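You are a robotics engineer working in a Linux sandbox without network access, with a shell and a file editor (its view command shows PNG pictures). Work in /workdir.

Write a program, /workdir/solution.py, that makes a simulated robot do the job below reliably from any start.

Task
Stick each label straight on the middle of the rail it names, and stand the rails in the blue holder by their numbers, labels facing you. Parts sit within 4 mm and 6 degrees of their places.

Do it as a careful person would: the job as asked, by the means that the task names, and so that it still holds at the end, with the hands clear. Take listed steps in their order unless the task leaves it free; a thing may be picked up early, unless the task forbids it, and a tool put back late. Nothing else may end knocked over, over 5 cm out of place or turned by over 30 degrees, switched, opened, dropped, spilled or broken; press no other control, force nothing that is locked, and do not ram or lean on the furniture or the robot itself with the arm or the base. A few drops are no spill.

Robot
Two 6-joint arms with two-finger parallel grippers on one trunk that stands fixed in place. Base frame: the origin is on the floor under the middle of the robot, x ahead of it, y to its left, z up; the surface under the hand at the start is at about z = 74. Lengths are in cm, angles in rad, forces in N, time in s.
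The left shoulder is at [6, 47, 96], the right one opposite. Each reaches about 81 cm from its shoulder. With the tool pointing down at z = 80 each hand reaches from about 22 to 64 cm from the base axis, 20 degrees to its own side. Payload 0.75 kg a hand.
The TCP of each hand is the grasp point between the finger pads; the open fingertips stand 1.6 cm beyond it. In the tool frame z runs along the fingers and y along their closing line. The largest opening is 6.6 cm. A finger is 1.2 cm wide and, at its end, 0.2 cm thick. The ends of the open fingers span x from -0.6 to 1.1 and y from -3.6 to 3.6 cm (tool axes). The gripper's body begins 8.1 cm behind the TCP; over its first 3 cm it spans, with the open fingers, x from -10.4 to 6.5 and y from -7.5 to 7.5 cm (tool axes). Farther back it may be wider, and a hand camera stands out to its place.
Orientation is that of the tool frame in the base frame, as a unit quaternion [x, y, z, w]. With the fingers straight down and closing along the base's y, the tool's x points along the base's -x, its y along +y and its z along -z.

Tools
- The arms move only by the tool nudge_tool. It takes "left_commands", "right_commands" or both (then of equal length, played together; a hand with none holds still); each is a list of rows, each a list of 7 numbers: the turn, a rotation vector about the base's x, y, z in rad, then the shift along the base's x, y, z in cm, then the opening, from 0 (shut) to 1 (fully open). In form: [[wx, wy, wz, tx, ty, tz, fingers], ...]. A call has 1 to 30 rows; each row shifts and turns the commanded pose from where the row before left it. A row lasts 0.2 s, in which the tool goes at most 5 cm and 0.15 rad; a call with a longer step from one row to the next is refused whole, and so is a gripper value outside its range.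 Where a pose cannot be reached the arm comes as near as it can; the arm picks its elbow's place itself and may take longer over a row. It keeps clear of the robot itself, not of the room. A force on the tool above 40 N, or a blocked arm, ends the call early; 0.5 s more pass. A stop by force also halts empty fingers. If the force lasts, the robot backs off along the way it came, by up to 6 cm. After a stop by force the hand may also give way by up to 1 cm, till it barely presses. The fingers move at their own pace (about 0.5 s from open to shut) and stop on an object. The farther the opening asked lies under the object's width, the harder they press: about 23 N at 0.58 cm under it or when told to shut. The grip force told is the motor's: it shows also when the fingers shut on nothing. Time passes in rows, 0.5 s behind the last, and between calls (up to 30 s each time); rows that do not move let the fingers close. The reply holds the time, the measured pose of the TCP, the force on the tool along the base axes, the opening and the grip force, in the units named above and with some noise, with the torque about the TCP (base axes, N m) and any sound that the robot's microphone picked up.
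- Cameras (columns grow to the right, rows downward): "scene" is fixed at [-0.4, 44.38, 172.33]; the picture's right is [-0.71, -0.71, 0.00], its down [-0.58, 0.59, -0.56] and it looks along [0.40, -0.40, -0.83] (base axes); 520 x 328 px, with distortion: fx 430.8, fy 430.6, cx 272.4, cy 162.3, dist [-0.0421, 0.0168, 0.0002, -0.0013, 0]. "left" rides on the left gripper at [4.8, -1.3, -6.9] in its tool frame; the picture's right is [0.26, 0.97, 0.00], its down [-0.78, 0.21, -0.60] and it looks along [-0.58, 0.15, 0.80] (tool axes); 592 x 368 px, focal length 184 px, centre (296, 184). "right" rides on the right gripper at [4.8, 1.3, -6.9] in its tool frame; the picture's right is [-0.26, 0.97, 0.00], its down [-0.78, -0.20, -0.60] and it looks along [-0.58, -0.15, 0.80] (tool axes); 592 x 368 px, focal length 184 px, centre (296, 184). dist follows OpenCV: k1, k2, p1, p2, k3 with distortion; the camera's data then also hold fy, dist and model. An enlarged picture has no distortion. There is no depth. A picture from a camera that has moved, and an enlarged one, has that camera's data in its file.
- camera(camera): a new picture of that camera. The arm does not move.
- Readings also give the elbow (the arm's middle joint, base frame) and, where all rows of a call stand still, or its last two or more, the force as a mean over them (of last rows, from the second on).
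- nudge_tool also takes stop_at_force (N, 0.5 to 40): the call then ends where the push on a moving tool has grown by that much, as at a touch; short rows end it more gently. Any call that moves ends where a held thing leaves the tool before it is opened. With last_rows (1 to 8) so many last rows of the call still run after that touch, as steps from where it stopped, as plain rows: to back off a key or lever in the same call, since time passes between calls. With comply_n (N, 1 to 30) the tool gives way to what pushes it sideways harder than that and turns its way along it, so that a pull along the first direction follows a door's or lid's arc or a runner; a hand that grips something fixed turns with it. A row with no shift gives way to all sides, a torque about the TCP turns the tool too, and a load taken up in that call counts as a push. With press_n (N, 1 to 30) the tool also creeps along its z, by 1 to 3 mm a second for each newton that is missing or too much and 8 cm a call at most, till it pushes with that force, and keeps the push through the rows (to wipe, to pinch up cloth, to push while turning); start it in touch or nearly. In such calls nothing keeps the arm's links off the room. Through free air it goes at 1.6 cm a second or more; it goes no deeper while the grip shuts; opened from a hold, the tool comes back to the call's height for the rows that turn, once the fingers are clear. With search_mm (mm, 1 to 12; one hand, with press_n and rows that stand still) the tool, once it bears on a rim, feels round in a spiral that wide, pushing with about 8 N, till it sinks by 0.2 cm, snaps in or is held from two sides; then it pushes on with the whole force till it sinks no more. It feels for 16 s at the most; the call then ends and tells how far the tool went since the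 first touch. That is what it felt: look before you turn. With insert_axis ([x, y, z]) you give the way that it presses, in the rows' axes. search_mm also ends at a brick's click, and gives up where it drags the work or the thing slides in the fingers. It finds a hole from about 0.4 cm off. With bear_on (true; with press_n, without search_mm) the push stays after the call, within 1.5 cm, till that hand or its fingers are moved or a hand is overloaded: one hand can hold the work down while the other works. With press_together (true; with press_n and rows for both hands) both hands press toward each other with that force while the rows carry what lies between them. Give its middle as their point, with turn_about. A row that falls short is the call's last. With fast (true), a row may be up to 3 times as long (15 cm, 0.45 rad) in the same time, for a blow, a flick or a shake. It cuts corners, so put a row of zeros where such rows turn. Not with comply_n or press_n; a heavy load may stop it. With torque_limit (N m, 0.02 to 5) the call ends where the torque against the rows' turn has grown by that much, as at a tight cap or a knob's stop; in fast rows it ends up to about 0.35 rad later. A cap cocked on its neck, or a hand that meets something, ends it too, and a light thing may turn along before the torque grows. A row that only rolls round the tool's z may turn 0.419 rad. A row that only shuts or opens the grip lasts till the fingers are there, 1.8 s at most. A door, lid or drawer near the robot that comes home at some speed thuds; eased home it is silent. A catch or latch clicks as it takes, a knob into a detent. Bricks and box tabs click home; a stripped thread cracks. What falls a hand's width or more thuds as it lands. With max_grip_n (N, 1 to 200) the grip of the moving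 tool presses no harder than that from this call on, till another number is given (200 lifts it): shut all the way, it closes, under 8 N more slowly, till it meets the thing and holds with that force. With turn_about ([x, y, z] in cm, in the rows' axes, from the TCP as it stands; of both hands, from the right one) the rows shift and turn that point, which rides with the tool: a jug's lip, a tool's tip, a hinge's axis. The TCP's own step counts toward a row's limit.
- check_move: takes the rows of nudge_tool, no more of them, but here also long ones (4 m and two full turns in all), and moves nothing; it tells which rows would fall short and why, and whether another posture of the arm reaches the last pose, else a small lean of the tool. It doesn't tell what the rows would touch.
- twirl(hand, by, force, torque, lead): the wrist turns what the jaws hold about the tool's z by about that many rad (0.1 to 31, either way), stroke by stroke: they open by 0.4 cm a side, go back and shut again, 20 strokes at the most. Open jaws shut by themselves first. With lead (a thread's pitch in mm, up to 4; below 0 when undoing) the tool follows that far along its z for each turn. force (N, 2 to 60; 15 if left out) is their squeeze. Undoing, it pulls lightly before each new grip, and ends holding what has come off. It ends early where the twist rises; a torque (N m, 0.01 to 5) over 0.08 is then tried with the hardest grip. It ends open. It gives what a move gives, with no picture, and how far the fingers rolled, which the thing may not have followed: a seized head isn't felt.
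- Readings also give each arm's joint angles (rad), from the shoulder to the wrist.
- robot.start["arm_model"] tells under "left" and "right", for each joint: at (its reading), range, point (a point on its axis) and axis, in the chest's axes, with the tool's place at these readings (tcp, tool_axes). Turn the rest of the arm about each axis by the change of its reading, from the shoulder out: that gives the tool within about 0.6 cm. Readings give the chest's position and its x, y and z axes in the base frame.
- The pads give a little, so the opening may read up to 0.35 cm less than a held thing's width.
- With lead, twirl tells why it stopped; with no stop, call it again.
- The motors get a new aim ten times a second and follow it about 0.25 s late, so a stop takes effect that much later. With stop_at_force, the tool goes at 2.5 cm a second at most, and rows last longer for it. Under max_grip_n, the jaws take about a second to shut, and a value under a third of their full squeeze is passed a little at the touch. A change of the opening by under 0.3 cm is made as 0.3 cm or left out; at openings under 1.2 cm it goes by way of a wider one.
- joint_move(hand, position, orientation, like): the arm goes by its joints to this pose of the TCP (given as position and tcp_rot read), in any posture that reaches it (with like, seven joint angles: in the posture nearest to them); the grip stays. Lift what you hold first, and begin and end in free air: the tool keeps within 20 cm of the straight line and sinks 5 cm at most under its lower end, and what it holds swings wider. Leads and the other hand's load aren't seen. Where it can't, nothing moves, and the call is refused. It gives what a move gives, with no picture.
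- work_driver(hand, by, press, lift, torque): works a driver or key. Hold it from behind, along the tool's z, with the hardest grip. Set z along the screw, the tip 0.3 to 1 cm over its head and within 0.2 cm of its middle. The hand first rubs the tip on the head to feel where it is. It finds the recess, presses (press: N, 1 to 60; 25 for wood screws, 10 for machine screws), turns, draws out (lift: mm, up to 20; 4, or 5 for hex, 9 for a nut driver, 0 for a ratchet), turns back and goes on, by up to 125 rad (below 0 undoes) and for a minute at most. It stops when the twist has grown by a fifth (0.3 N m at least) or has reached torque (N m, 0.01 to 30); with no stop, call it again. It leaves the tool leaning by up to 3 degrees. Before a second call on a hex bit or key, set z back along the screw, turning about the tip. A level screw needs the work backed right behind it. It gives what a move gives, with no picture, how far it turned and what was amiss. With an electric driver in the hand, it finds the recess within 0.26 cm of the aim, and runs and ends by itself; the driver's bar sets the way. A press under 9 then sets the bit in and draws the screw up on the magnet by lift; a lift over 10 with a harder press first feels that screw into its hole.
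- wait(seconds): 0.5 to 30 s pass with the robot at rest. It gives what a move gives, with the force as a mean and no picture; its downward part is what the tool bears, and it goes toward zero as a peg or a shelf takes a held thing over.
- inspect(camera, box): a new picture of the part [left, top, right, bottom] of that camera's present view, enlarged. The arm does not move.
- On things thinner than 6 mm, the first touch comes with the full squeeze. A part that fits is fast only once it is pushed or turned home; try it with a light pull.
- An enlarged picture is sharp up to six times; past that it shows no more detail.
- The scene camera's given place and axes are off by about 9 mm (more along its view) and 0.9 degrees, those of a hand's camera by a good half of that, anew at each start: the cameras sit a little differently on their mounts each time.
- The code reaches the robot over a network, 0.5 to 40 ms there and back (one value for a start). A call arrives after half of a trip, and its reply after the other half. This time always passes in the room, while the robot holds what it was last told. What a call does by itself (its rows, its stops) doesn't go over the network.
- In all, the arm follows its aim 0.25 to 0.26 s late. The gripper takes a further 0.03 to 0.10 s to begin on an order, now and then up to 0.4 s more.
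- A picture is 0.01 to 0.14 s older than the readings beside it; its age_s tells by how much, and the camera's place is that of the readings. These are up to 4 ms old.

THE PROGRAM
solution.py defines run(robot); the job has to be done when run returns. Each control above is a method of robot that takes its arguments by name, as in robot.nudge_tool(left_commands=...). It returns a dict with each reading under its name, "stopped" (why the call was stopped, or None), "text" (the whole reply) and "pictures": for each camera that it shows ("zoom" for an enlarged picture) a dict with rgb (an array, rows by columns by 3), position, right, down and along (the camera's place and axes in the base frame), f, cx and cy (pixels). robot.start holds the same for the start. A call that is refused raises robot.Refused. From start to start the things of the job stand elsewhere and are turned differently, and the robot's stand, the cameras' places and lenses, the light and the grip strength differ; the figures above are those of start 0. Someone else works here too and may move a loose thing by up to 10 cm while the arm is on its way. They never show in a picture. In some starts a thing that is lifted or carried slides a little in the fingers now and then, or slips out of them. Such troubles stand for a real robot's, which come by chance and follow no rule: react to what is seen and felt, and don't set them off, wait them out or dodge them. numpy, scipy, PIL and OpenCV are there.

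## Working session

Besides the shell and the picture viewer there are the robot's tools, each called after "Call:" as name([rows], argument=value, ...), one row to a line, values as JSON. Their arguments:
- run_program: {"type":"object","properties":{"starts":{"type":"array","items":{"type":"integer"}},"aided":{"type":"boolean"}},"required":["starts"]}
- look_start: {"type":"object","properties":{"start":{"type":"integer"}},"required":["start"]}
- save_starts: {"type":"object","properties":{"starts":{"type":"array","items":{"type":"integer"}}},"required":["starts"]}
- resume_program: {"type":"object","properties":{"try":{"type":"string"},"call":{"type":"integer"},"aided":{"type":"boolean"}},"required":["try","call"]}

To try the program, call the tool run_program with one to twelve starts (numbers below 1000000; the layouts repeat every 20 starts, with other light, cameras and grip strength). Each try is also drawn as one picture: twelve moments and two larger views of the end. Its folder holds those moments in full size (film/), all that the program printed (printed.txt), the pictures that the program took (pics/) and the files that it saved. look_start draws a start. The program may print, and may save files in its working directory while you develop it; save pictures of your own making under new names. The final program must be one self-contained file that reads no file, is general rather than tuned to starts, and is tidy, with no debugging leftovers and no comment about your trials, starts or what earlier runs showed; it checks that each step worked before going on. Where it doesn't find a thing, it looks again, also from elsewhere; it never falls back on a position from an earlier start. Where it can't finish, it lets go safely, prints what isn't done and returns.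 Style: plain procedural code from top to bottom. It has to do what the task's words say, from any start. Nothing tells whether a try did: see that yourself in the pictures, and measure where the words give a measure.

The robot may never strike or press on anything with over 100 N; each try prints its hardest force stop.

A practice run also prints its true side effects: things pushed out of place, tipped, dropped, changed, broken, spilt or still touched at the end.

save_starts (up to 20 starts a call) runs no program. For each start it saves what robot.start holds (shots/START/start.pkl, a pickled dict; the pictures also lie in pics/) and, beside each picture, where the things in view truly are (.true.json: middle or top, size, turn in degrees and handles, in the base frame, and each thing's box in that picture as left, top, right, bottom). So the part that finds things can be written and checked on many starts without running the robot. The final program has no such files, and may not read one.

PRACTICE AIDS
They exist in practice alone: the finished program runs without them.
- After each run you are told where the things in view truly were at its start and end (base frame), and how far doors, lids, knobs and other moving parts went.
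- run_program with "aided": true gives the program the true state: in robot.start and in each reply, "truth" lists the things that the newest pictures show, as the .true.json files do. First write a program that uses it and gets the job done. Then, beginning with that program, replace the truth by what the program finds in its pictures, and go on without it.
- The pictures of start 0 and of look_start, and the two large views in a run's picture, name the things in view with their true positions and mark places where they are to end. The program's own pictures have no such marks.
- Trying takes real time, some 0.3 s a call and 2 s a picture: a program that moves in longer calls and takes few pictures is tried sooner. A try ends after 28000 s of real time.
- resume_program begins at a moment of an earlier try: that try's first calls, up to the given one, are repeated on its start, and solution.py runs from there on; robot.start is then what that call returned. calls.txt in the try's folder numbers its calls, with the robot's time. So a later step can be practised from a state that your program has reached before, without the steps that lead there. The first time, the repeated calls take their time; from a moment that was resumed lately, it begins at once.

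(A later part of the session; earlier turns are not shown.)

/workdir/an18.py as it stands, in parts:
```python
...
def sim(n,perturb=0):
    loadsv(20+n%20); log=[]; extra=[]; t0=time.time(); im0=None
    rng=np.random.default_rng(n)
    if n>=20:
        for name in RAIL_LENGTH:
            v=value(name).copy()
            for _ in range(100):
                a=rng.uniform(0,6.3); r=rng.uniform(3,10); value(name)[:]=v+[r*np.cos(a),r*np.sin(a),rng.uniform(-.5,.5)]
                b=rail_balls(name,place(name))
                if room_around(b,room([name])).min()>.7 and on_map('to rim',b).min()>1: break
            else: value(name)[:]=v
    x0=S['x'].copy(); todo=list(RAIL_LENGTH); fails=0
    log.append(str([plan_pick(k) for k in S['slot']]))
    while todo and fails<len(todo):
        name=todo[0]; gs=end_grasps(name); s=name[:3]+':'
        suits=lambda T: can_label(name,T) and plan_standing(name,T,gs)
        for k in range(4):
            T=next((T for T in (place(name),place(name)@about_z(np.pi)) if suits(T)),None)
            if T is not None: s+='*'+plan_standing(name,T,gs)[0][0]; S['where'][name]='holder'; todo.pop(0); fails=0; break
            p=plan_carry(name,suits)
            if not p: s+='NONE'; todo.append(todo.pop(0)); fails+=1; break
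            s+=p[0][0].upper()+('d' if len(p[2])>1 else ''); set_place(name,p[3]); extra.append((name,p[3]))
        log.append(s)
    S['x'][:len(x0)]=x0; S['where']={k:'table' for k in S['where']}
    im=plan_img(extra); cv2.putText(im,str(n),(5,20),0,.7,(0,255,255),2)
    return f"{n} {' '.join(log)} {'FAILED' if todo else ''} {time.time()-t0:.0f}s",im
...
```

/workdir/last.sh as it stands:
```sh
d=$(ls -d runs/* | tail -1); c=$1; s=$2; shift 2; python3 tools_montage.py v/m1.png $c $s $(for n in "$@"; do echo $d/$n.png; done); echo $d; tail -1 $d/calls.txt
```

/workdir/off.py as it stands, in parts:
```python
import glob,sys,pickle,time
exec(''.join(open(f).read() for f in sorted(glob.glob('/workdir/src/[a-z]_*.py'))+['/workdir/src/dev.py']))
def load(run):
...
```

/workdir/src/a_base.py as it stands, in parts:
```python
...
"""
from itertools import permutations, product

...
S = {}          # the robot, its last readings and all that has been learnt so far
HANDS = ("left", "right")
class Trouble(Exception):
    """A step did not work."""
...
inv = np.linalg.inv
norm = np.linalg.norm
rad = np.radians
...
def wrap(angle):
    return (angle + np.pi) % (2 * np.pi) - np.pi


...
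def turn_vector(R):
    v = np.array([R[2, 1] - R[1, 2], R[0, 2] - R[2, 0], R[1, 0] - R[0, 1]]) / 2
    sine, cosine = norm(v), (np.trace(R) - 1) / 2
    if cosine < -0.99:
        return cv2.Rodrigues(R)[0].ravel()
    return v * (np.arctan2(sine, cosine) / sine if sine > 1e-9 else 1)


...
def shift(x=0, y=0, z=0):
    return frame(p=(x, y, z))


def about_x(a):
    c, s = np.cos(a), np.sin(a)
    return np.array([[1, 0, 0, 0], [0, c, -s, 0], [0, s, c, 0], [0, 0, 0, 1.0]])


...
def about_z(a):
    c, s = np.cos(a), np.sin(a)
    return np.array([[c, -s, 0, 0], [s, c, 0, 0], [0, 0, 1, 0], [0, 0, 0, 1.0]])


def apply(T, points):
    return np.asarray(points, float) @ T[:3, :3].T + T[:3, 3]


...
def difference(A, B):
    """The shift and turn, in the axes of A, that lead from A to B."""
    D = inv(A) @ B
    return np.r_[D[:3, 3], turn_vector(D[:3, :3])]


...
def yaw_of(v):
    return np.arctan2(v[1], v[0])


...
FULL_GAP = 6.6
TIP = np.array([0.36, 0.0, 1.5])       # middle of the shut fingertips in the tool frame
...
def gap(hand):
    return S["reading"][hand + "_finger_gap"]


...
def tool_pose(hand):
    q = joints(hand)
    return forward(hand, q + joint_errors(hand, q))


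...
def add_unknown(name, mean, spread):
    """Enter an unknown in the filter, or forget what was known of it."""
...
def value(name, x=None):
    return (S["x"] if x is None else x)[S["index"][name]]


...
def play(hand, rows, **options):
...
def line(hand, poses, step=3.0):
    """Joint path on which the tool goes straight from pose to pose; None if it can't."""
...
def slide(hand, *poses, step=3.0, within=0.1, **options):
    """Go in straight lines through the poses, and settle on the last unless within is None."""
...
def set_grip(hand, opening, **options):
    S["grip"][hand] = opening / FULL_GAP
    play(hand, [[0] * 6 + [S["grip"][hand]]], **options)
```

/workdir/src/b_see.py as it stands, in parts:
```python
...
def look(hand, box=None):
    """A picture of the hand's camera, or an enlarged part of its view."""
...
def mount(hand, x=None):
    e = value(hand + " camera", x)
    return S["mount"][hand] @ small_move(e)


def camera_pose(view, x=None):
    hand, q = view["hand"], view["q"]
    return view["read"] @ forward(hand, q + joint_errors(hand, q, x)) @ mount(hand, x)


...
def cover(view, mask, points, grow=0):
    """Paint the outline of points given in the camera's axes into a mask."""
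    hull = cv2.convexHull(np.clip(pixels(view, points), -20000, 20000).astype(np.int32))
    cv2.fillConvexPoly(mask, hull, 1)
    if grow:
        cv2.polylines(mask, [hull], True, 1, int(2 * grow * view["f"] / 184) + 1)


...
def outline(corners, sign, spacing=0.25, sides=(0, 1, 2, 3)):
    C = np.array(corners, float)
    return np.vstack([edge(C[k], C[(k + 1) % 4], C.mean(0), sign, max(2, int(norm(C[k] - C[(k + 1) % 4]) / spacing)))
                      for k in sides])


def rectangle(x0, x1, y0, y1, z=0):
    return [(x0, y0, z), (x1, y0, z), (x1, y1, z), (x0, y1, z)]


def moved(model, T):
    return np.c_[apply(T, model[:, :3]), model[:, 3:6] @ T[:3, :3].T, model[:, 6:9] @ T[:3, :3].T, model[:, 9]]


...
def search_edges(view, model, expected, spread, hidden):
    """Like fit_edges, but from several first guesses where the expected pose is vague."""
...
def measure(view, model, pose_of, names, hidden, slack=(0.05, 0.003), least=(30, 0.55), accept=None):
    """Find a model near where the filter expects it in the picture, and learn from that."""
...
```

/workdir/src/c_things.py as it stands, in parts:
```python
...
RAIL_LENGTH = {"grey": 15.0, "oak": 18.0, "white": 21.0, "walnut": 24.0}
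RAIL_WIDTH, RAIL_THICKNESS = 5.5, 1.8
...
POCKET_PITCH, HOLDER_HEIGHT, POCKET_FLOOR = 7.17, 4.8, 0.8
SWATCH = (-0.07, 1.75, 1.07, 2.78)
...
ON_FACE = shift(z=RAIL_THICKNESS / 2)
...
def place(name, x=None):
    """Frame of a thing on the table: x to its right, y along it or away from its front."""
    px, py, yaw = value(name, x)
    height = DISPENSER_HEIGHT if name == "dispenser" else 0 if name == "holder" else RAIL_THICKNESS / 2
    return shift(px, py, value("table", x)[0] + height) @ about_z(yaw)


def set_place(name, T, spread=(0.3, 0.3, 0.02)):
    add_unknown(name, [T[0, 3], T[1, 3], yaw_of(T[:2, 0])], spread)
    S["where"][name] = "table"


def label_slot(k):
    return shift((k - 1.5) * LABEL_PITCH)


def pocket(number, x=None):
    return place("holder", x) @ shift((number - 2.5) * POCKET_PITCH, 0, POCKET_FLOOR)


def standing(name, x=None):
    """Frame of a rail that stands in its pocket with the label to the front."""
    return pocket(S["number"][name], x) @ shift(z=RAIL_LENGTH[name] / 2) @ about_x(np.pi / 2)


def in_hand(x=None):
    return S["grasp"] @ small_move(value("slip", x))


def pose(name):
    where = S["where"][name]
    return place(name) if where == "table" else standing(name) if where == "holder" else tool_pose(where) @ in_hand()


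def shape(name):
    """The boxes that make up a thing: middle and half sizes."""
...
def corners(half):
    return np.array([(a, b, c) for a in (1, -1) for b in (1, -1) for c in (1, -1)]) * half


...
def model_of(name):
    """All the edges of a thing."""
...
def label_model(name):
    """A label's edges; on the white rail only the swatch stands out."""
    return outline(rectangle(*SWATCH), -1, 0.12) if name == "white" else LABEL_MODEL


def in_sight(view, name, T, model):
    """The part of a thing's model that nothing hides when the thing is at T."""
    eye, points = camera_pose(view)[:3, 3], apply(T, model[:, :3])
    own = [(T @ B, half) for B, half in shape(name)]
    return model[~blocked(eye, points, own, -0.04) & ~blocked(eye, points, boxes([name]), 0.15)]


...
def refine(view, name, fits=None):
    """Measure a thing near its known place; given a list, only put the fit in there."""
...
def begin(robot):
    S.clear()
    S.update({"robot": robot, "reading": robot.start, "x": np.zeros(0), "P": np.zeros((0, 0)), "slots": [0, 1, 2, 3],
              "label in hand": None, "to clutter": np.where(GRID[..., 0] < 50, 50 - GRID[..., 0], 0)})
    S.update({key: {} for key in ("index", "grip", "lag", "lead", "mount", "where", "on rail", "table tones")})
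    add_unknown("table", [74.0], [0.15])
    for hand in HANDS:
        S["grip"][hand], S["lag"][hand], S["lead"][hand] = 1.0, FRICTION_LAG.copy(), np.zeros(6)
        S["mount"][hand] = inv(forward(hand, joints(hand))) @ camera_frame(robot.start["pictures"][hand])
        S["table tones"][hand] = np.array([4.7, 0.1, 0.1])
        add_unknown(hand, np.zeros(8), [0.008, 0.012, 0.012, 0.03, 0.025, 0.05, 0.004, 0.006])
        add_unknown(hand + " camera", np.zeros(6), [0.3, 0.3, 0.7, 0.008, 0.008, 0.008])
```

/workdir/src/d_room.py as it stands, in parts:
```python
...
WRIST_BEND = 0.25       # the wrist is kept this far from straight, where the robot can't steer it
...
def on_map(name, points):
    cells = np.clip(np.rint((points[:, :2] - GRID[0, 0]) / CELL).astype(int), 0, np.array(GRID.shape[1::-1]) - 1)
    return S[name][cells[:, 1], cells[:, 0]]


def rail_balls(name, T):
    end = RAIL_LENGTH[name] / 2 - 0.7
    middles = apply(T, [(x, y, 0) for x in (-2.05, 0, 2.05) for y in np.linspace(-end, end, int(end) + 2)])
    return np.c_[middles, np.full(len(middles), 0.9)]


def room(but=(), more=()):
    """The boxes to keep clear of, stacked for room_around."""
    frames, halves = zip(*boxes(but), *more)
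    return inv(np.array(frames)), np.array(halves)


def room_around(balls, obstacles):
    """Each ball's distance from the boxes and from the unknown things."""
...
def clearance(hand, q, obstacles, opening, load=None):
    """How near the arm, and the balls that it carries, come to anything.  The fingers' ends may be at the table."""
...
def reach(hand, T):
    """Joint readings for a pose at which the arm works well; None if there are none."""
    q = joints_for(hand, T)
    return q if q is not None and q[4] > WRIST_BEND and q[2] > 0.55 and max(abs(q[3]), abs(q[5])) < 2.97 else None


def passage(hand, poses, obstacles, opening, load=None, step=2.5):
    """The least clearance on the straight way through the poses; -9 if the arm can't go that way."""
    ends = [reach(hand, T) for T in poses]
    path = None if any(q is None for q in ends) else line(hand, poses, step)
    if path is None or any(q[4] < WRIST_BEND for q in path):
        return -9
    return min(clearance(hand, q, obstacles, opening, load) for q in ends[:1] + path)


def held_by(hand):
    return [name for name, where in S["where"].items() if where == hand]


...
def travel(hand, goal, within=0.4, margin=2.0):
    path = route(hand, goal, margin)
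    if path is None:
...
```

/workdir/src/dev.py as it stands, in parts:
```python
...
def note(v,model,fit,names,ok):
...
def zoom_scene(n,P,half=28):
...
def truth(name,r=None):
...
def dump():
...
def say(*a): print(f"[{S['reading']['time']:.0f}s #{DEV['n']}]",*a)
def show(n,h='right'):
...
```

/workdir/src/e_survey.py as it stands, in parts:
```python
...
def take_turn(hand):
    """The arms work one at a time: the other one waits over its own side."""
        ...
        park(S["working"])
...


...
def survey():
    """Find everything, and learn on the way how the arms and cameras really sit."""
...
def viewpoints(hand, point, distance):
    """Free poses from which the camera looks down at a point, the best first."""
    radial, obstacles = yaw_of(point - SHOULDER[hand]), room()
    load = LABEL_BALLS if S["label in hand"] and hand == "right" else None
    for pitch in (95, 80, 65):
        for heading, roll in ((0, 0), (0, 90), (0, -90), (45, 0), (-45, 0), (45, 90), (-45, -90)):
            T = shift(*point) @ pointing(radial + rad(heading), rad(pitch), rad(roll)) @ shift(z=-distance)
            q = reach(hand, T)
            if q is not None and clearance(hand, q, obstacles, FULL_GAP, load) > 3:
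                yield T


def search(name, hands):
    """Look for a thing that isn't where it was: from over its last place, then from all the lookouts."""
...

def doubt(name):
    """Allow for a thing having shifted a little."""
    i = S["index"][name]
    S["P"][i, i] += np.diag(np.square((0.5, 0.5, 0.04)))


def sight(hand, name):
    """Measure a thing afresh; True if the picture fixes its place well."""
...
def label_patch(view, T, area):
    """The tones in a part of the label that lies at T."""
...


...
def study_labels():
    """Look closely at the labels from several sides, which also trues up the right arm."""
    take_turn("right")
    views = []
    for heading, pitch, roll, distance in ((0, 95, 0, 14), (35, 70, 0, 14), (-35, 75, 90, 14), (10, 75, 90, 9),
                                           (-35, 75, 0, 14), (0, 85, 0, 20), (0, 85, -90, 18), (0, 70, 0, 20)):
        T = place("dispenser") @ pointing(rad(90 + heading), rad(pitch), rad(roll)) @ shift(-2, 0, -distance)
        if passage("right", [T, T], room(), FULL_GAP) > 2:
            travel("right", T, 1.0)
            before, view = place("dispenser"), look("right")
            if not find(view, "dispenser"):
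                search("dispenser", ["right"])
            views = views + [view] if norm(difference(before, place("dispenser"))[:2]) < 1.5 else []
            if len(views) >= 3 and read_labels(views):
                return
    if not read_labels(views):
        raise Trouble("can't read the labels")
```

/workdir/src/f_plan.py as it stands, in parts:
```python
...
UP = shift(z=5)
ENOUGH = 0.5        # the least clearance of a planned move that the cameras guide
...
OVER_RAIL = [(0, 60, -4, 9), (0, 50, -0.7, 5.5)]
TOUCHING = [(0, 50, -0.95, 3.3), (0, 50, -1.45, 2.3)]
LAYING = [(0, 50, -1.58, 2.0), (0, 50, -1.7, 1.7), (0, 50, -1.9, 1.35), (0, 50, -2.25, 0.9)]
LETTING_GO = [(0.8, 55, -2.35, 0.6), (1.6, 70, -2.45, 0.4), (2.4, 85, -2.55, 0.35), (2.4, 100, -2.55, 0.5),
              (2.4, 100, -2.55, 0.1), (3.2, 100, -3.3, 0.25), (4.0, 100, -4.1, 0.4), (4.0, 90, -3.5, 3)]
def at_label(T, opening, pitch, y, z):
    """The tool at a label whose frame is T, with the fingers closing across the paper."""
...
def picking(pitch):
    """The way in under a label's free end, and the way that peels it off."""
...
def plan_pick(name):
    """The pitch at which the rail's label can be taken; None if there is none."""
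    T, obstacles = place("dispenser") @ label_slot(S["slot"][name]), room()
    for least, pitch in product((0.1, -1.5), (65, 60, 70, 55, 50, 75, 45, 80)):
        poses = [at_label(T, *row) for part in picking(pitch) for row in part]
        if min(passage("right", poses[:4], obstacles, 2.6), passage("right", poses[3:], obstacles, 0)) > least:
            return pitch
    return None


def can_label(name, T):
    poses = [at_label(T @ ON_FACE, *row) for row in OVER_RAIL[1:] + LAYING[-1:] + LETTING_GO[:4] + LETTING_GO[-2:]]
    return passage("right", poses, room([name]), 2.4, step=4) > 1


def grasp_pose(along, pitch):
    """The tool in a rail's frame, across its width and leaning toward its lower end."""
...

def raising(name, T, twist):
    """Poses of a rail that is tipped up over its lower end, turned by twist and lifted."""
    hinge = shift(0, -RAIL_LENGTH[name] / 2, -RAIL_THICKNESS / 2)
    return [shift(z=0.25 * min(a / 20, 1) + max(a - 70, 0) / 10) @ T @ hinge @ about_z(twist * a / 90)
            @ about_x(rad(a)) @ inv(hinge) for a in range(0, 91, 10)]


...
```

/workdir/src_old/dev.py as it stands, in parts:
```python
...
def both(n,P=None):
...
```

```bash
cd /workdir && python3 - <<'E'
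s=open('src/d_room.py').read()
old=s[s.index('def passage('):s.index('def held_by')]
new='''def passable(hand, poses, obstacles, opening, least, load=None, step=2.5):
    """Whether the arm can go straight through the poses with more than the least clearance."""
    if any(reach(hand, T) is None for T in poses):
        return False
    path = line(hand, [poses[0], *poses], step)
    return bool(path) and all(q[4] > WRIST_BEND and clearance(hand, q, obstacles, opening, load) > least for q in path)


'''
open('src/d_room.py','w').write(s.replace(old,new))
s=open('src/e_survey.py').read()
s=s.replace('if passage("right", [T, T], room(), FULL_GAP) > 2:','if passable("right", [T], room(), FULL_GAP, 2):')
s=s.replace('''            q = reach(hand, T)
            if q is not None and clearance(hand, q, obstacles, FULL_GAP, load) > 3:
''','''            if passable(hand, [T], obstacles, FULL_GAP, 3, load):
''')
open('src/e_survey.py','w').write(s)
s=open('src/f_plan.py').read()
s=s.replace('''        if min(passage("right", poses[:4], obstacles, 2.6), passage("right", poses[3:], obstacles, 0)) > least:''',
'''        if passable("right", poses[:4], obstacles, 2.6, least) and passable("right", poses[3:], obstacles, 0, least):''')
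s=s.replace('return passage("right", poses, room([name]), 2.4, step=4) > 1','return passable("right", poses, room([name]), 2.4, ENOUGH, step=4)')
old=s[s.index('def raising'):]
new='''def raising(name, T, twist, drag):
    """Poses of a rail that is tipped up over its lower end, turned by twist and lifted.  With drag,
    that end trails along the table toward the hand."""
    hinge = shift(0, -RAIL_LENGTH[name] / 2, -RAIL_THICKNESS / 2)
    return [shift(z=0.25 * min(a / 20, 1) + max(a - 70, 0) / 10) @ T @ hinge
            @ shift(y=drag * RAIL_LENGTH[name] * (1 - np.cos(rad(a)))) @ about_z(twist * (a / 90) ** (1 + drag))
            @ about_x(rad(a)) @ inv(hinge) for a in range(0, 91, 10)]


def over_pocket(name, height):
    """An upright rail with its lower end this high over the holder's top."""
    return shift(z=HOLDER_HEIGHT - POCKET_FLOOR + height) @ standing(name)


def way_to_holder(name, upright):
    """From upright on the table to over the pocket, coming in from the front."""
    over = over_pocket(name, 2.0)
    return [shift(z=over[2, 3] - upright[2, 3]) @ upright, over @ shift(z=4), over]


def end_grasps(name):
    """The hands and grasps with which the rail can be put in its pocket."""
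    found, obstacles = [], room([name])
    for hand, pitch in product(("right", "left"), (65, 55, 75, 85)):
        G = grasp_pose(RAIL_LENGTH[name] / 2 - 1.9, pitch)
        seated = standing(name) @ G
        if passable(hand, [over_pocket(name, 2.0) @ G, seated, seated @ shift(z=-4)], obstacles, 6.2, 0.1):
            found.append((hand, G))
    return found


def plan_standing(name, T, grasps):
    """Hand, grasp, twist and drag that take a rail lying at T to its pocket; None if there are none."""
    obstacles, total = room([name]), wrap(value("holder")[2] - yaw_of(T[:2, 0]))
    for hand, G in grasps:
        if not passable(hand, [UP @ T @ G, T @ G], obstacles, FULL_GAP, ENOUGH):
            continue
        load = rail_balls(name, inv(G))
        for drag, twist in product((0, 0.5, 1), (total, total / 2)):
            poses = raising(name, T, twist, drag)
            if passable(hand, [R @ G for R in poses + way_to_holder(name, poses[-1])], obstacles, RAIL_WIDTH, 0.4, load, 4):
                return hand, G, twist, drag
    return None


CARRY_GRASPS = [about_z(half_turn) @ grasp_pose(along, pitch)
                for along, pitch in sorted(product((0, 2.5, -2.5, 4, -4), (90, 75, 105, 60, 120)),
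                                           key=lambda g: g[0] ** 2 + abs(g[1] - 90) / 3) for half_turn in (0, np.pi)]


def lifting(name, T, hand, G, obstacles, least):
    """Poses in which a hand lifts a rail from T, drawing it out first if need be; None if it can't."""
    if not passable(hand, [UP @ T @ G, T @ G], obstacles, FULL_GAP, least, step=5):
        return None
    least = min(0.2, room_around(rail_balls(name, T), obstacles).min() - 0.15)
    for out in (0, 5, -5, 10, -10):
        poses = [UP @ T] if out == 0 else [T @ shift(z=0.6), T @ shift(0, out, 0.6), UP @ T @ shift(y=out)]
        if passable(hand, [R @ G for R in [T] + poses], obstacles, RAIL_WIDTH, least, rail_balls(name, inv(G))):
            return poses
    return None


def ways_to_lift(name, T):
    """All the hands and grasps that lift a rail from T, the roomy ones first."""
    obstacles, found = room([name]), {}
    for least, k, hand in product((0.85, 0.2), range(len(CARRY_GRASPS)), HANDS):
        if (hand, k) not in found and not (hand == "right" and S["label in hand"]):
            if poses := lifting(name, T, hand, CARRY_GRASPS[k], obstacles, least):
                found[hand, k] = poses
    return [(hand, CARRY_GRASPS[k], poses) for (hand, k), poses in found.items()]


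def free_places(name):
    """Places on the table with room round the rail, the roomy ones before the holder first."""
    obstacles, found, handy = room([name]), [], place("holder") @ shift(y=-15)
    for x, y, yaw in product(range(22, 60, 2), range(-54, 40, 3), rad(range(0, 180, 15))):
        T = shift(x, y, value("table")[0] + RAIL_THICKNESS / 2) @ about_z(yaw)
        balls = np.vstack([rail_balls(name, T), rail_balls(name, UP @ T)])
        space = min(room_around(balls, obstacles).min(), on_map("to rim", balls).min() - 1)
        if space > 1.2:
            found.append((norm(T[:2, 3] - handy[:2, 3]) / 7 - min(space, 3.5), T))
    return [T @ about_z(half_turn) for _, T in sorted(found, key=lambda f: f[0]) for half_turn in (0, np.pi)]


def plan_carry(name, suits, tries):
    """Hand, grasp, lift and goal of the next carry that brings a rail to a place that suits, of which
    only so many are tried; None if there is none."""
    obstacles, places, goals = room([name]), free_places(name), []
    ways = ways_to_lift(name, place(name))
    nudge = shift(0.6, 0.6) @ about_z(0.05)

    def way_to(T, ways):
        return next(((hand, G, poses, T) for hand, G, poses in ways
                     if passable(hand, [UP @ T @ G, T @ G], obstacles, FULL_GAP, 0.85, step=5)), None)

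    for T in places[:tries] if ways else ():
        if all(suits(T @ N) for N in (np.eye(4), nudge, inv(nudge))):
            goals.append(T)
            if plan := way_to(T, ways):
                return plan
            if len(goals) == 25:
                break
    for T in places[::2] if goals else ():
        if plan := way_to(T, ways):
            onward = ways_to_lift(name, T)
            if any(way_to(goal, onward) for goal in goals):
                return plan
    return None
'''
open('src/f_plan.py','w').write(s.replace(old,new))
s=open('an18.py').read()
old=s[s.index("        suits=lambda"):s.index("        log.append(s)")]
new='''        both=lambda T: can_label(name,T) and plan_standing(name,T,gs)
        lab=lambda T: can_label(name,T); st=lambda T: plan_standing(name,T,gs); labelled=False
        for k in range(6):
            if labelled:
                if p:=st(place(name)): s+='*'+p[0][0]+str(p[3]); S['where'][name]='holder'; todo.pop(0); fails=0; break
                p=plan_carry(name,st,None)
            else:
                Ts=(place(name),place(name)@about_z(np.pi))
                T=next((T for f in (both,lab) for T in Ts if f(T)),None)
                if T is not None: set_place(name,T); labelled=True; s+='#'; continue
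                p=plan_carry(name,both,800) or plan_carry(name,lab,None)
            if not p: s+='NONE'; todo.append(todo.pop(0)); fails+=1; break
            s+=p[0][0].upper()+('d' if len(p[2])>1 else ''); set_place(name,p[3]); extra.append((name,p[3]))
'''
open('an18.py','w').write(s.replace(old,new))
E
export OMP_NUM_THREADS=1 OPENBLAS_NUM_THREADS=1; time timeout 550 python3 an18.py 0 20
```

```text
0 [55, 50, 50, 70] gre:#*r0.5 oak:L#*r0 whi:L#*r0 wal:L#*r0.5  4s
1 [50, 70, 75, 65] gre:#R*r0 oak:R#*r0 whi:L#*r0.5 wal:R#*r0  7s
2 [70, 65, 65, 65] gre:#R*r0 oak:R#*r0 whi:L#*r0 wal:R#*r0  8s
3 [70, 70, 65, 65] gre:#R*r0.5 oak:R#*r1 whi:L#*r0 wal:R#*r0  6s
4 [70, 70, 75, 70] gre:#NONE oak:L#R*r1 whi:NONE wal:Ld#*l0.5 gre:NONE whi:LR#R*l0.5 gre:NONE FAILED 151s
5 [70, 70, 70, 65] gre:#R*r0 oak:Ld#*r0 whi:L#*r0 wal:Ld#*r0.5  7s
6 [70, 70, 65, 65] gre:#R*r0 oak:L#*r0 whi:L#*r0 wal:R#*r0.5  6s
7 [70, 65, 65, 65] gre:#R*r0 oak:R#*r0 whi:L#*r0 wal:R#*r0  8s
8 [75, 75, 70, 65] gre:#*r0 oak:L#*r0 whi:L#*r0.5 wal:L#*r0.5  4s
9 [65, 70, 70, 65] gre:#R*r0 oak:R#*r0 whi:L#*r0.5 wal:R#*r0  7s
10 [50, 70, 70, 70] gre:#R*r0 oak:Ld#*r0 whi:L#*r0.5 wal:L#*r0.5  6s
11 [70, 65, 65, 65] gre:#R*r0 oak:R#*r0 whi:LR#*r0 wal:#R*r0  9s
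12 [65, 65, 70, 70] gre:#R*r0 oak:L#*r0 whi:L#*r0.5 wal:L#*r0.5  5s
13 [65, 65, 65, 65] gre:R#*r0 oak:L#*r0 whi:L#*r0 wal:R#*r0.5  7s
14 [70, 70, 65, 65] gre:#R*r0 oak:L#*r0 whi:L#*r0 wal:L#*r0.5  6s
15 [65, 65, 65, 65] gre:#R*r0 oak:L#*r0 whi:L#*r0 wal:L#*r0.5  5s
16 [70, 75, 75, 65] gre:#R*r0 oak:L#*r0 whi:L#*r0.5 wal:L#*r0.5  5s
17 [65, 65, 65, 65] gre:#*r0 oak:R#*r0 whi:L#*r0 wal:R#*r0  6s
18 [65, 70, 70, 65] gre:#R*r0 oak:R#*r0 whi:LR#*r0 wal:R#*r0  9s
19 [65, 65, 65, 65] gre:#R*r0 oak:R#*r0 whi:L#*r0 wal:R#*r0  8s
real	2m42.946s
user	4m24.689s
sys	0m0.197s
```

View /workdir/v/m1.png

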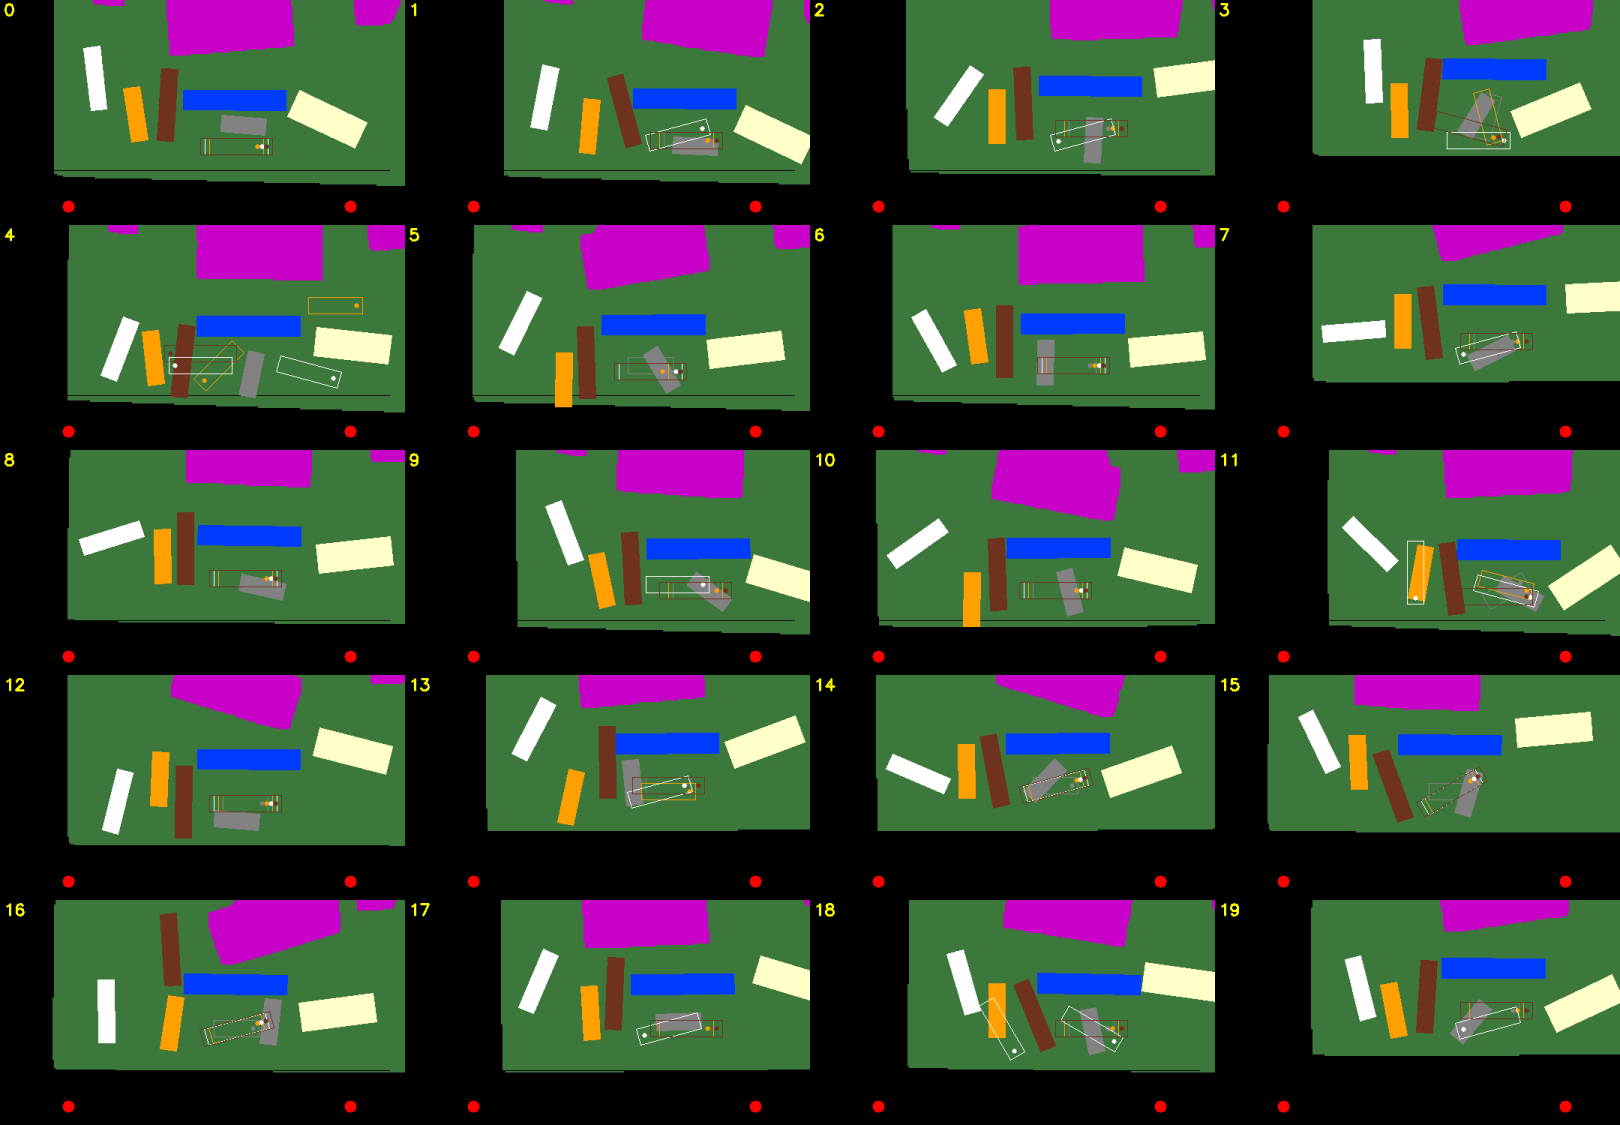

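```bash
cd /workdir && python3 - <<'E'
s=open('src/f_plan.py').read()
old=s[s.index('def plan_carry'):]
new='''def directions(name, T):
    """The frames that a rail at T may be given: a bare rail has no top end yet."""
    return [T] if name in S["on rail"] else [T, T @ about_z(np.pi)]


def plan_carry(name, suits, tries=None):
    """Hand, grasp, lift and goal of the next carry that brings a rail to a place that suits, of which
    only so many are tried; None if there is none."""
    obstacles, places, goals = room([name]), free_places(name), []
    ways = ways_to_lift(name, place(name))
    nudge = shift(0.6, 0.6) @ about_z(0.05)

    def way_to(goal, ways):
        return next(((hand, G, poses, T) for hand, G, poses in ways for T in directions(name, goal)
                     if passable(hand, [UP @ T @ G, T @ G], obstacles, FULL_GAP, 0.85, step=5)), None)

    for T in places[:tries] if ways else ():
        if all(suits(T @ N) for N in (np.eye(4), nudge, inv(nudge))):
            goals.append(T)
            if plan := way_to(T, ways):
                return plan
            if len(goals) == 25:
                break
    halfway = (plan for T in places if (plan := way_to(T, ways)))
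    for plan in islice(halfway, 0, 600 if goals else 0, 7):
        onward = ways_to_lift(name, plan[3])
        if any(way_to(goal, onward) for goal in goals):
            return plan
    return None
'''
open('src/f_plan.py','w').write(s.replace(old,new))
s=open('src/a_base.py').read()
s=s.replace('from itertools import permutations, product','from itertools import islice, permutations, product')
open('src/a_base.py','w').write(s)
s=open('an18.py').read()
old=s[s.index("                Ts=(place"):s.index("            if not p:")]
new='''                Ts=directions(name,place(name))
                T=next((T for T in Ts if both(T)),None); p=None
                if T is None and not (p:=plan_carry(name,both,800)): T=next((T for T in Ts if lab(T)),None)
                if T is not None: set_place(name,T); labelled=True; S['on rail'][name]=ON_FACE; s+='#'; continue
                p=p or plan_carry(name,lab)
'''
open('an18.py','w').write(s.replace(old,new).replace("labelled=False","labelled=name in S['on rail']"))
E
cat > src/g_rails.py <<'E'


# ---------------------------------------------------------------- handling the rails

def check_place(hand, name, planned):
    """Measure a thing that the hand is about to work on; it has to be where the plan has it."""
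    if not sight(hand, name):
        slide(hand, shift(z=3) @ tool_pose(hand), within=None)
        search(name, [hand] + [other for other in HANDS if other != hand])
    off = difference(planned, place(name))
    say("check", name, off[[0, 1, 5]].round(2))  # DEV
    if norm(off[:2]) > 1.5 or abs(off[5]) > 0.12:
        raise Trouble(f"the {name} is not where it was")


def check_grip(hand, name):
    if abs(gap(hand) - RAIL_WIDTH) > 0.35:
        S["where"][name] = "table"
        S["lost"].add(name)
        raise Trouble(f"the {name} rail is not in the fingers")


def sight_held(hand, name):
    """Measure how the rail lies in the hand; returns the picture with the rail masked."""
    check_grip(hand, name)
    view, i = look(hand), S["index"]["slip"]
    for doubt_factor in (1, 4):
        S["P"][i, i] += np.diag(np.square(doubt_factor * np.array((0.02, 0.25, 0.15, 0.03, 0.004, 0.006))))
        if measure(view, in_sight(view, name, pose(name), model_of(name)), lambda x: inv(mount(hand, x)) @ in_hand(x),
                   ["slip", hand + " camera"], view["hidden"], least=(40, 0.6)):
            break
    else:
        say("held rail not measured")  # DEV
    cover(view, view["hidden"], apply(inv(mount(hand)) @ in_hand(), corners(shape(name)[0][1])), 2)
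    say("slip", value("slip").round(2))  # DEV
    return view


def take(hand, name, G):
    """Grip a lying rail across its width."""
    planned = place(name)
    take_turn(hand)
    set_grip(hand, FULL_GAP)
    travel(hand, UP @ planned @ G)
    check_place(hand, name, planned)
    slide(hand, shift(z=2.2) @ place(name) @ G)
    check_place(hand, name, place(name))
    if not slide(hand, place(name) @ G, within=0.15):
        raise Trouble(f"the fingers met something at the {name} rail")
    set_grip(hand, 0)
    show("shut", hand)  # DEV
    check_grip(hand, name)
    S["where"][name], S["grasp"] = hand, inv(G)
    add_unknown("slip", np.zeros(6), (0.05, 0.2, 0.2, 0.02, 0.01, 0.01))


def put_down(hand, name, T):
    """Lay the held rail at T, from over it, and let go."""
    sight_held(hand, name)
    slide(hand, shift(z=1.2) @ T @ inv(in_hand()), within=0.25)
    slide(hand, shift(z=0.05) @ T @ inv(in_hand()), step=1.0, within=None)
    check_grip(hand, name)
    set_place(name, pose(name))
    set_grip(hand, FULL_GAP)
    slide(hand, UP @ tool_pose(hand), within=None)
    check_place(hand, name, place(name))


def carry(name, hand, G, lift, goal):
    planned = place(name)
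    take(hand, name, G)
    slide(hand, *[place(name) @ inv(planned) @ T @ G for T in lift], step=2.0, within=None)
    sight_held(hand, name)
    travel(hand, UP @ goal @ G)
    put_down(hand, name, goal)


def stand(name, hand, G, twist, drag):
    """Take a rail by its top end, raise it and lower it into its pocket."""
    take(hand, name, G)
    poses = raising(name, place(name), twist, drag)
    slide(hand, *[T @ G for T in poses[1:]], step=2.0, within=None)
    sight_held(hand, name)
    slide(hand, *[T @ inv(in_hand()) for T in way_to_holder(name, poses[-1])], step=2.0, within=0.2)
    for height in (1.2, 0.5, -0.6, -2, -3.3, -4.05):
        ok = refine(sight_held(hand, name), "holder")
        say(ok, difference(standing(name), pose(name)))  # DEV
        if not slide(hand, over_pocket(name, height) @ inv(in_hand()), step=1.0, within=0.1 if height > 0 else None):
            raise Trouble(f"the {name} rail met the holder")
        show(f"h {height}", hand)  # DEV
    sight_held(hand, name)
    say(difference(standing(name), pose(name)))  # DEV
    set_grip(hand, 6.3)
    S["where"][name] = "holder"
    slide(hand, tool_pose(hand) @ shift(z=-4), within=None)
E
cat > src/h_labels.py <<'E'


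# ---------------------------------------------------------------- handling the labels

LEADING_END = np.vstack([outline(rectangle(*SWATCH), -1, 0.12), outline(rectangle(-2, 2, 1.2, 3), 1, 0.15, (1, 2, 3))])


def lead_label(T, rows, within=None):
    """Go through rows of a move with a label, which lies or is to lie at T."""
    for row in rows:
        S["grip"]["right"] = row[0] / FULL_GAP
        if not slide("right", at_label(T, *row), within=within):
            raise Trouble("the fingers met something at the label")


def shows_print(view, T):
    """Whether the upper part of a label is seen at T."""
    return label_patch(view, T, (-1.7, 1.8, 0.1, 2.8))[..., 0].std() > 0.15


def pick_label(name):
    """Get a fingertip under the label's free end, pinch it and peel it off the dispenser."""
    pitch, planned, k = plan_pick(name), place("dispenser"), S["slot"][name]
    if pitch is None:
        raise Trouble(f"can't get at the {name} label")
    way_in, peeling = picking(pitch)
    say("pick", name, pitch)  # DEV
    take_turn("right")
    set_grip("right", way_in[0][0])
    travel("right", at_label(planned @ label_slot(k), *way_in[0]))
    check_place("right", "dispenser", planned)
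    lead_label(place("dispenser") @ label_slot(k), way_in[1:2], 0.1)
    sight("right", "dispenser")
    T = place("dispenser") @ label_slot(k)
    for row in way_in[2:]:
        lead_label(T, [row], 0.08)
        both("in")  # DEV
    play("right", [[0] * 6 + [opening / FULL_GAP] for opening in (2.2, 1.8, 1.4, 1.0, 0.5, 0)])
    set_grip("right", 0)
    both("shut")  # DEV
    slide("right", *[at_label(T, *row) for row in peeling], within=None)
    view = look("right")
    both("peeled")  # DEV
    say("print", label_patch(view, T, (-1.7, 1.8, 0.1, 2.8))[..., 0].std())  # DEV
    if shows_print(view, T):
        raise Trouble(f"the {name} label stayed on the dispenser")
    S["slots"].remove(k)
    S["label in hand"] = name


def sight_label(name, model, expected, spread):
    """Measure a rail and a label on it; returns the label's frame in the rail's, or None."""
    view = look("right")
    hidden = view["hidden"].copy()
    cover(view, view["hidden"], apply(inv(camera_pose(view)) @ place(name), corners((2.3, 3.5, 0)) + (0, 0, 0.9)))
    doubt(name, 0.4)
    if not refine(view, name):
        say("rail not seen")  # DEV
        return None
    rail = inv(camera_pose(view)) @ place(name)
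    fit = search_edges(view, model, rail @ expected, np.diag(np.square(spread)), hidden)
    good = fit["count"] > 25 and fit["share"] > 0.55
    note(view, model, fit, ["label"], good)  # DEV
    return inv(rail) @ fit["pose"] if good else None


def sight_leading_end(name):
    """How far the end of the held label that touches the rail is off its goal."""
    end = shift(y=3)
    model = moved(LEADING_END, inv(end))
    seen = sight_label(name, model[model[:, 9] < 0] if name == "white" else model, ON_FACE @ end @ about_x(-0.25),
                       (0.25, 0.3, 0.04, 0.12, 0.03, 0.04))
    if seen is None:
        return None
    say("end", (seen[:3, 3] - (0, 3, 0.9)).round(2), np.degrees(turn_vector(seen[:3, :3])).round(1))  # DEV
    return shift(*seen[:2, 3]) @ about_z(yaw_of(seen[:2, 0])) @ inv(end)


def stick_label(name):
    """Touch the rail with the held label's far end, steer that to its place, and lay the label down."""
    planned = place(name)
    take_turn("right")
    travel("right", at_label(planned @ ON_FACE, *OVER_RAIL[0]))
    check_place("right", name, planned)
    lead_label(place(name) @ ON_FACE, OVER_RAIL[1:], 0.15)
    check_place("right", name, place(name))
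    aim = ON_FACE
    lead_label(place(name) @ aim, TOUCHING, 0.1)
    for _ in range(4):
        off = sight_leading_end(name)
        both("touch")  # DEV
        if off is None:
            raise Trouble(f"can't see the {name} label in the fingers")
        aim = inv(off) @ inv(place(name)) @ tool_pose("right") @ inv(at_label(np.eye(4), *TOUCHING[-1]))
        aim = shift(*aim[:2, 3]) @ about_z(yaw_of(aim[:2, 0])) @ ON_FACE
        if norm(off[:2, 3]) < 0.12 and abs(off[1, 0]) < 0.03:
            break
        lead_label(place(name) @ aim, TOUCHING[-1:], 0.06)
    say("aim", aim[:2, 3].round(2), np.degrees(aim[1, 0]).round(1))  # DEV
    for row in LAYING:
        lead_label(place(name) @ aim, [row])
        sight_leading_end(name)  # DEV
    S["label in hand"], S["on rail"][name] = None, ON_FACE
    lead_label(place(name) @ aim, LETTING_GO)
    both("let go")  # DEV


def press_label(name):
    """Dab the label down all over, and measure where it sits."""
    check_place("right", name, place(name))
    T = place(name) @ S["on rail"][name]
    for opening, x in ((4.4, -1.1), (4.4, 1.1), (1.4, 1.1), (1.4, -1.1)):
        lead_label(T @ shift(x), [(opening, 90, -opening / 2, z) for z in (0.8, -0.45)])
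        show("dab")  # DEV
        slide("right", shift(z=1.3) @ tool_pose("right"), within=None)
    lead_label(T, [(FULL_GAP, 90, -FULL_GAP / 2, 4)])
    seen = sight_label(name, label_model(name), ON_FACE, (0.3, 0.3, 0.02, 0.01, 0.01, 0.05))
    both("done")  # DEV
    if seen is not None:
        S["on rail"][name] = shift(*seen[:2, 3]) @ about_z(yaw_of(seen[:2, 0])) @ ON_FACE
        say("LABEL", name, seen[:2, 3].round(2), np.degrees(seen[1, 0]).round(1))  # DEV
    label_truth(name)  # DEV
E
cat > src/i_job.py <<'E'


# ---------------------------------------------------------------- the job

def advance(name):
    """Take the next step with a rail: carry it to a place that suits, label it, or stand it."""
    if name not in S["where"] or name in S["lost"]:
        search(name, ["right", "left"])
        S["lost"].discard(name)
    grasps = end_grasps(name)

    def can_stand(T):
        return plan_standing(name, T, grasps)

    def labels(T):
        return can_label(name, T)

    def suits_both(T):
        return labels(T) and can_stand(T)

    needs = [(can_stand, None)] if name in S["on rail"] else [(suits_both, 800), (labels, None)]
    for suits, tries in needs:
        T = next((T for T in directions(name, place(name)) if suits(T)), None)
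        if T is None:
            if plan := plan_carry(name, suits, tries):
                say("carry", name, plan[0], plan[3][:2, 3].round(0))  # DEV
                return carry(name, *plan)
        elif name in S["on rail"]:
            return stand(name, *can_stand(T))
        else:
            value(name)[2] = yaw_of(T[:2, 0])
            if S["label in hand"] != name:
                pick_label(name)
            stick_label(name)
            return press_label(name)
    raise Trouble(f"no way to handle the {name} rail where it lies")
E
python3 - <<'E'
s=open('/workdir/src/e_survey.py').read()
s=s.replace('''def doubt(name):
    """Allow for a thing having shifted a little."""
    i = S["index"][name]
    S["P"][i, i] += np.diag(np.square((0.5, 0.5, 0.04)))''','''def doubt(name, by=0.5):
    """Allow for a thing having shifted a little."""
    i = S["index"][name]
    S["P"][i, i] += np.diag(np.square((by, by, by / 12)))''')
open('/workdir/src/e_survey.py','w').write(s)
s=open('/workdir/src/c_things.py').read()
s=s.replace('''"label in hand": None, "to clutter"''','''"label in hand": None, "lost": set(), "to clutter"''')
open('/workdir/src/c_things.py','w').write(s)
open('/workdir/src/dev.py','a').write('''def both(n,h='right'):
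    if not DEV.get('zoom'): return
    r=S['robot'].inspect(camera=h,box=[196,90,376,202]); k=DEV['z']=DEV.get('z',0)+1
    cv2.imwrite(f'z{k:02d}.png',r['pictures']['zoom']['rgb'][...,::-1]); zoom_scene(f'z{k:02d}s',apply(tool_pose(h),TIP),20); say('zoom',k,n)
def label_truth(name):
    r=S['robot'].wait(seconds=.5); t=truth(name+' rail label',r); b=truth(name+' rail',r)
    if t and b:
        B=shift(*b['centre'])@about_z(rad(b['yaw'])); say('   TRUE label on rail',apply(inv(B),t['centre']).round(2),t['yaw']-b['yaw'],t['tilt'],t['foot_top_z'],'rail',b['centre'],b['yaw'])
''')
E
cat > exp.py <<'E'
def run(robot):
    begin(robot); DEV['zoom']=1
    try:
        survey(); study_labels()
        for name in ('grey','oak'):
            for k in range(4):
                if S['where'].get(name)!='holder': advance(name)
    finally: dump()
E
bash mk.sh
```

```text
(no output)
```

Call:
run_program(starts=[37], aided=true)

```text
start 37: the program crashed; ended at 113 s after 86 calls; force stops 0; side effects: none; picture: runs/021_start37/film.png
truly, at the start (base frame, cm): walnut rail middle [44.0, -0.3, 74.9], turned -93.0 degrees; walnut rail label middle [43.3, -61.5, 81.6], turned -107.0 degrees; white rail middle [48.3, 25.1, 74.9], turned 67.0 degrees; white rail label middle [46.9, -50.1, 81.6], turned -107.0 degrees; oak rail middle [37.7, 7.9, 74.9], turned -87.0 degrees; oak rail label middle [41.6, -67.3, 81.6], turned -107.0 degrees; grey rail middle [34.4, -21.7, 74.9], turned 1.0 degrees; grey rail label middle [45.1, -55.8, 81.6], turned -107.0 degrees; labelling leaflet middle [68.9, -11.1, 87.3], turned -88.0 degrees
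truly, at the end (base frame, cm): walnut rail middle [44.0, -0.3, 74.9], turned -93.0 degrees; walnut rail label middle [43.7, -61.4, 81.5], turned -109.0 degrees; white rail middle [48.3, 25.1, 74.9], turned 67.0 degrees; white rail label middle [47.6, -50.0, 81.5], turned -109.0 degrees; oak rail middle [37.7, 7.9, 74.9], turned -87.0 degrees; oak rail label middle [41.7, -67.1, 81.5], turned -109.0 degrees; grey rail middle [34.4, -21.7, 74.9], turned 1.0 degrees; grey rail label middle [47.3, -56.4, 81.5], turned -106.0 degrees; part label dispenser middle [48.6, -59.9, 77.7], turned -109.0 degrees; label roll box middle [78.0, -69.0, 77.5], turned -85.0 degrees
[92s #21] [[0.6, 1.2, 0.1, 1.0], [0.0, 2.6, 1.4, 1.4], [1.9, 2.8, 3.4, 0.3], [2.7, 0.2, 2.6, 1.9]] [[-0.2, -0.7, -0.6, -0.0], [0.1, 0.1, -0.2, -1.2], [-1.9, -0.7, -0.3, -0.3], [0.0, -0.3, -0.9, -0.7]] {'white': 2, 'grey': 4, 'walnut': 1, 'oak': 3}
[92s #21] pick grey 70
[96s #22] check dispenser [ 0.11 -0.14 -0.  ]
[103s #23] zoom 1 in
[107s #23] zoom 2 in
[111s #23] zoom 3 shut
[113s #24] zoom 4 peeled
[113s #24] print 0.17477708
Traceback (most recent call last):
  File "solution.py", line 1488, in run
    if S['where'].get(name)!='holder': advance(name)
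                                       ~~~~~~~^^^^^^
  File "solution.py", line 1432, in advance
    pick_label(name)
    ~~~~~~~~~~^^^^^^
  File "solution.py", line 1323, in pick_label
    raise Trouble(f"the {name} label stayed on the dispenser")
<run_path>.Trouble: the grey label stayed on the dispenser
```

```bash
cd /workdir && bash last.sh 4 0.62 z01 z01s z02 z02s z03 z03s z04 z04s; tail -32 runs/021_start37/calls.txt | cut -c1-200
```

```text
runs/021_start37
86 112.8 s inspect
55 91.7 s camera
56 92.8 s nudge_tool
57 95.1 s nudge_tool
58 95.9 s nudge_tool
59 95.9 s camera
60 97.0 s nudge_tool
61 97.7 s nudge_tool
62 98.4 s nudge_tool
63 99.2 s nudge_tool
64 99.2 s camera
65 100.5 s nudge_tool
66 101.2 s nudge_tool
67 102.0 s nudge_tool
68 102.7 s nudge_tool
69 103.4 s nudge_tool
70 103.5 s inspect
71 103.5 s inspect
72 104.3 s nudge_tool
73 105.0 s nudge_tool
74 105.8 s nudge_tool
75 106.5 s nudge_tool
76 107.2 s nudge_tool
77 107.3 s inspect
78 107.3 s inspect
79 110.3 s nudge_tool
80 111.0 s nudge_tool
81 111.0 s inspect
82 111.1 s inspect
83 112.7 s nudge_tool
84 112.7 s camera
85 112.7 s inspect
86 112.8 s inspect
```

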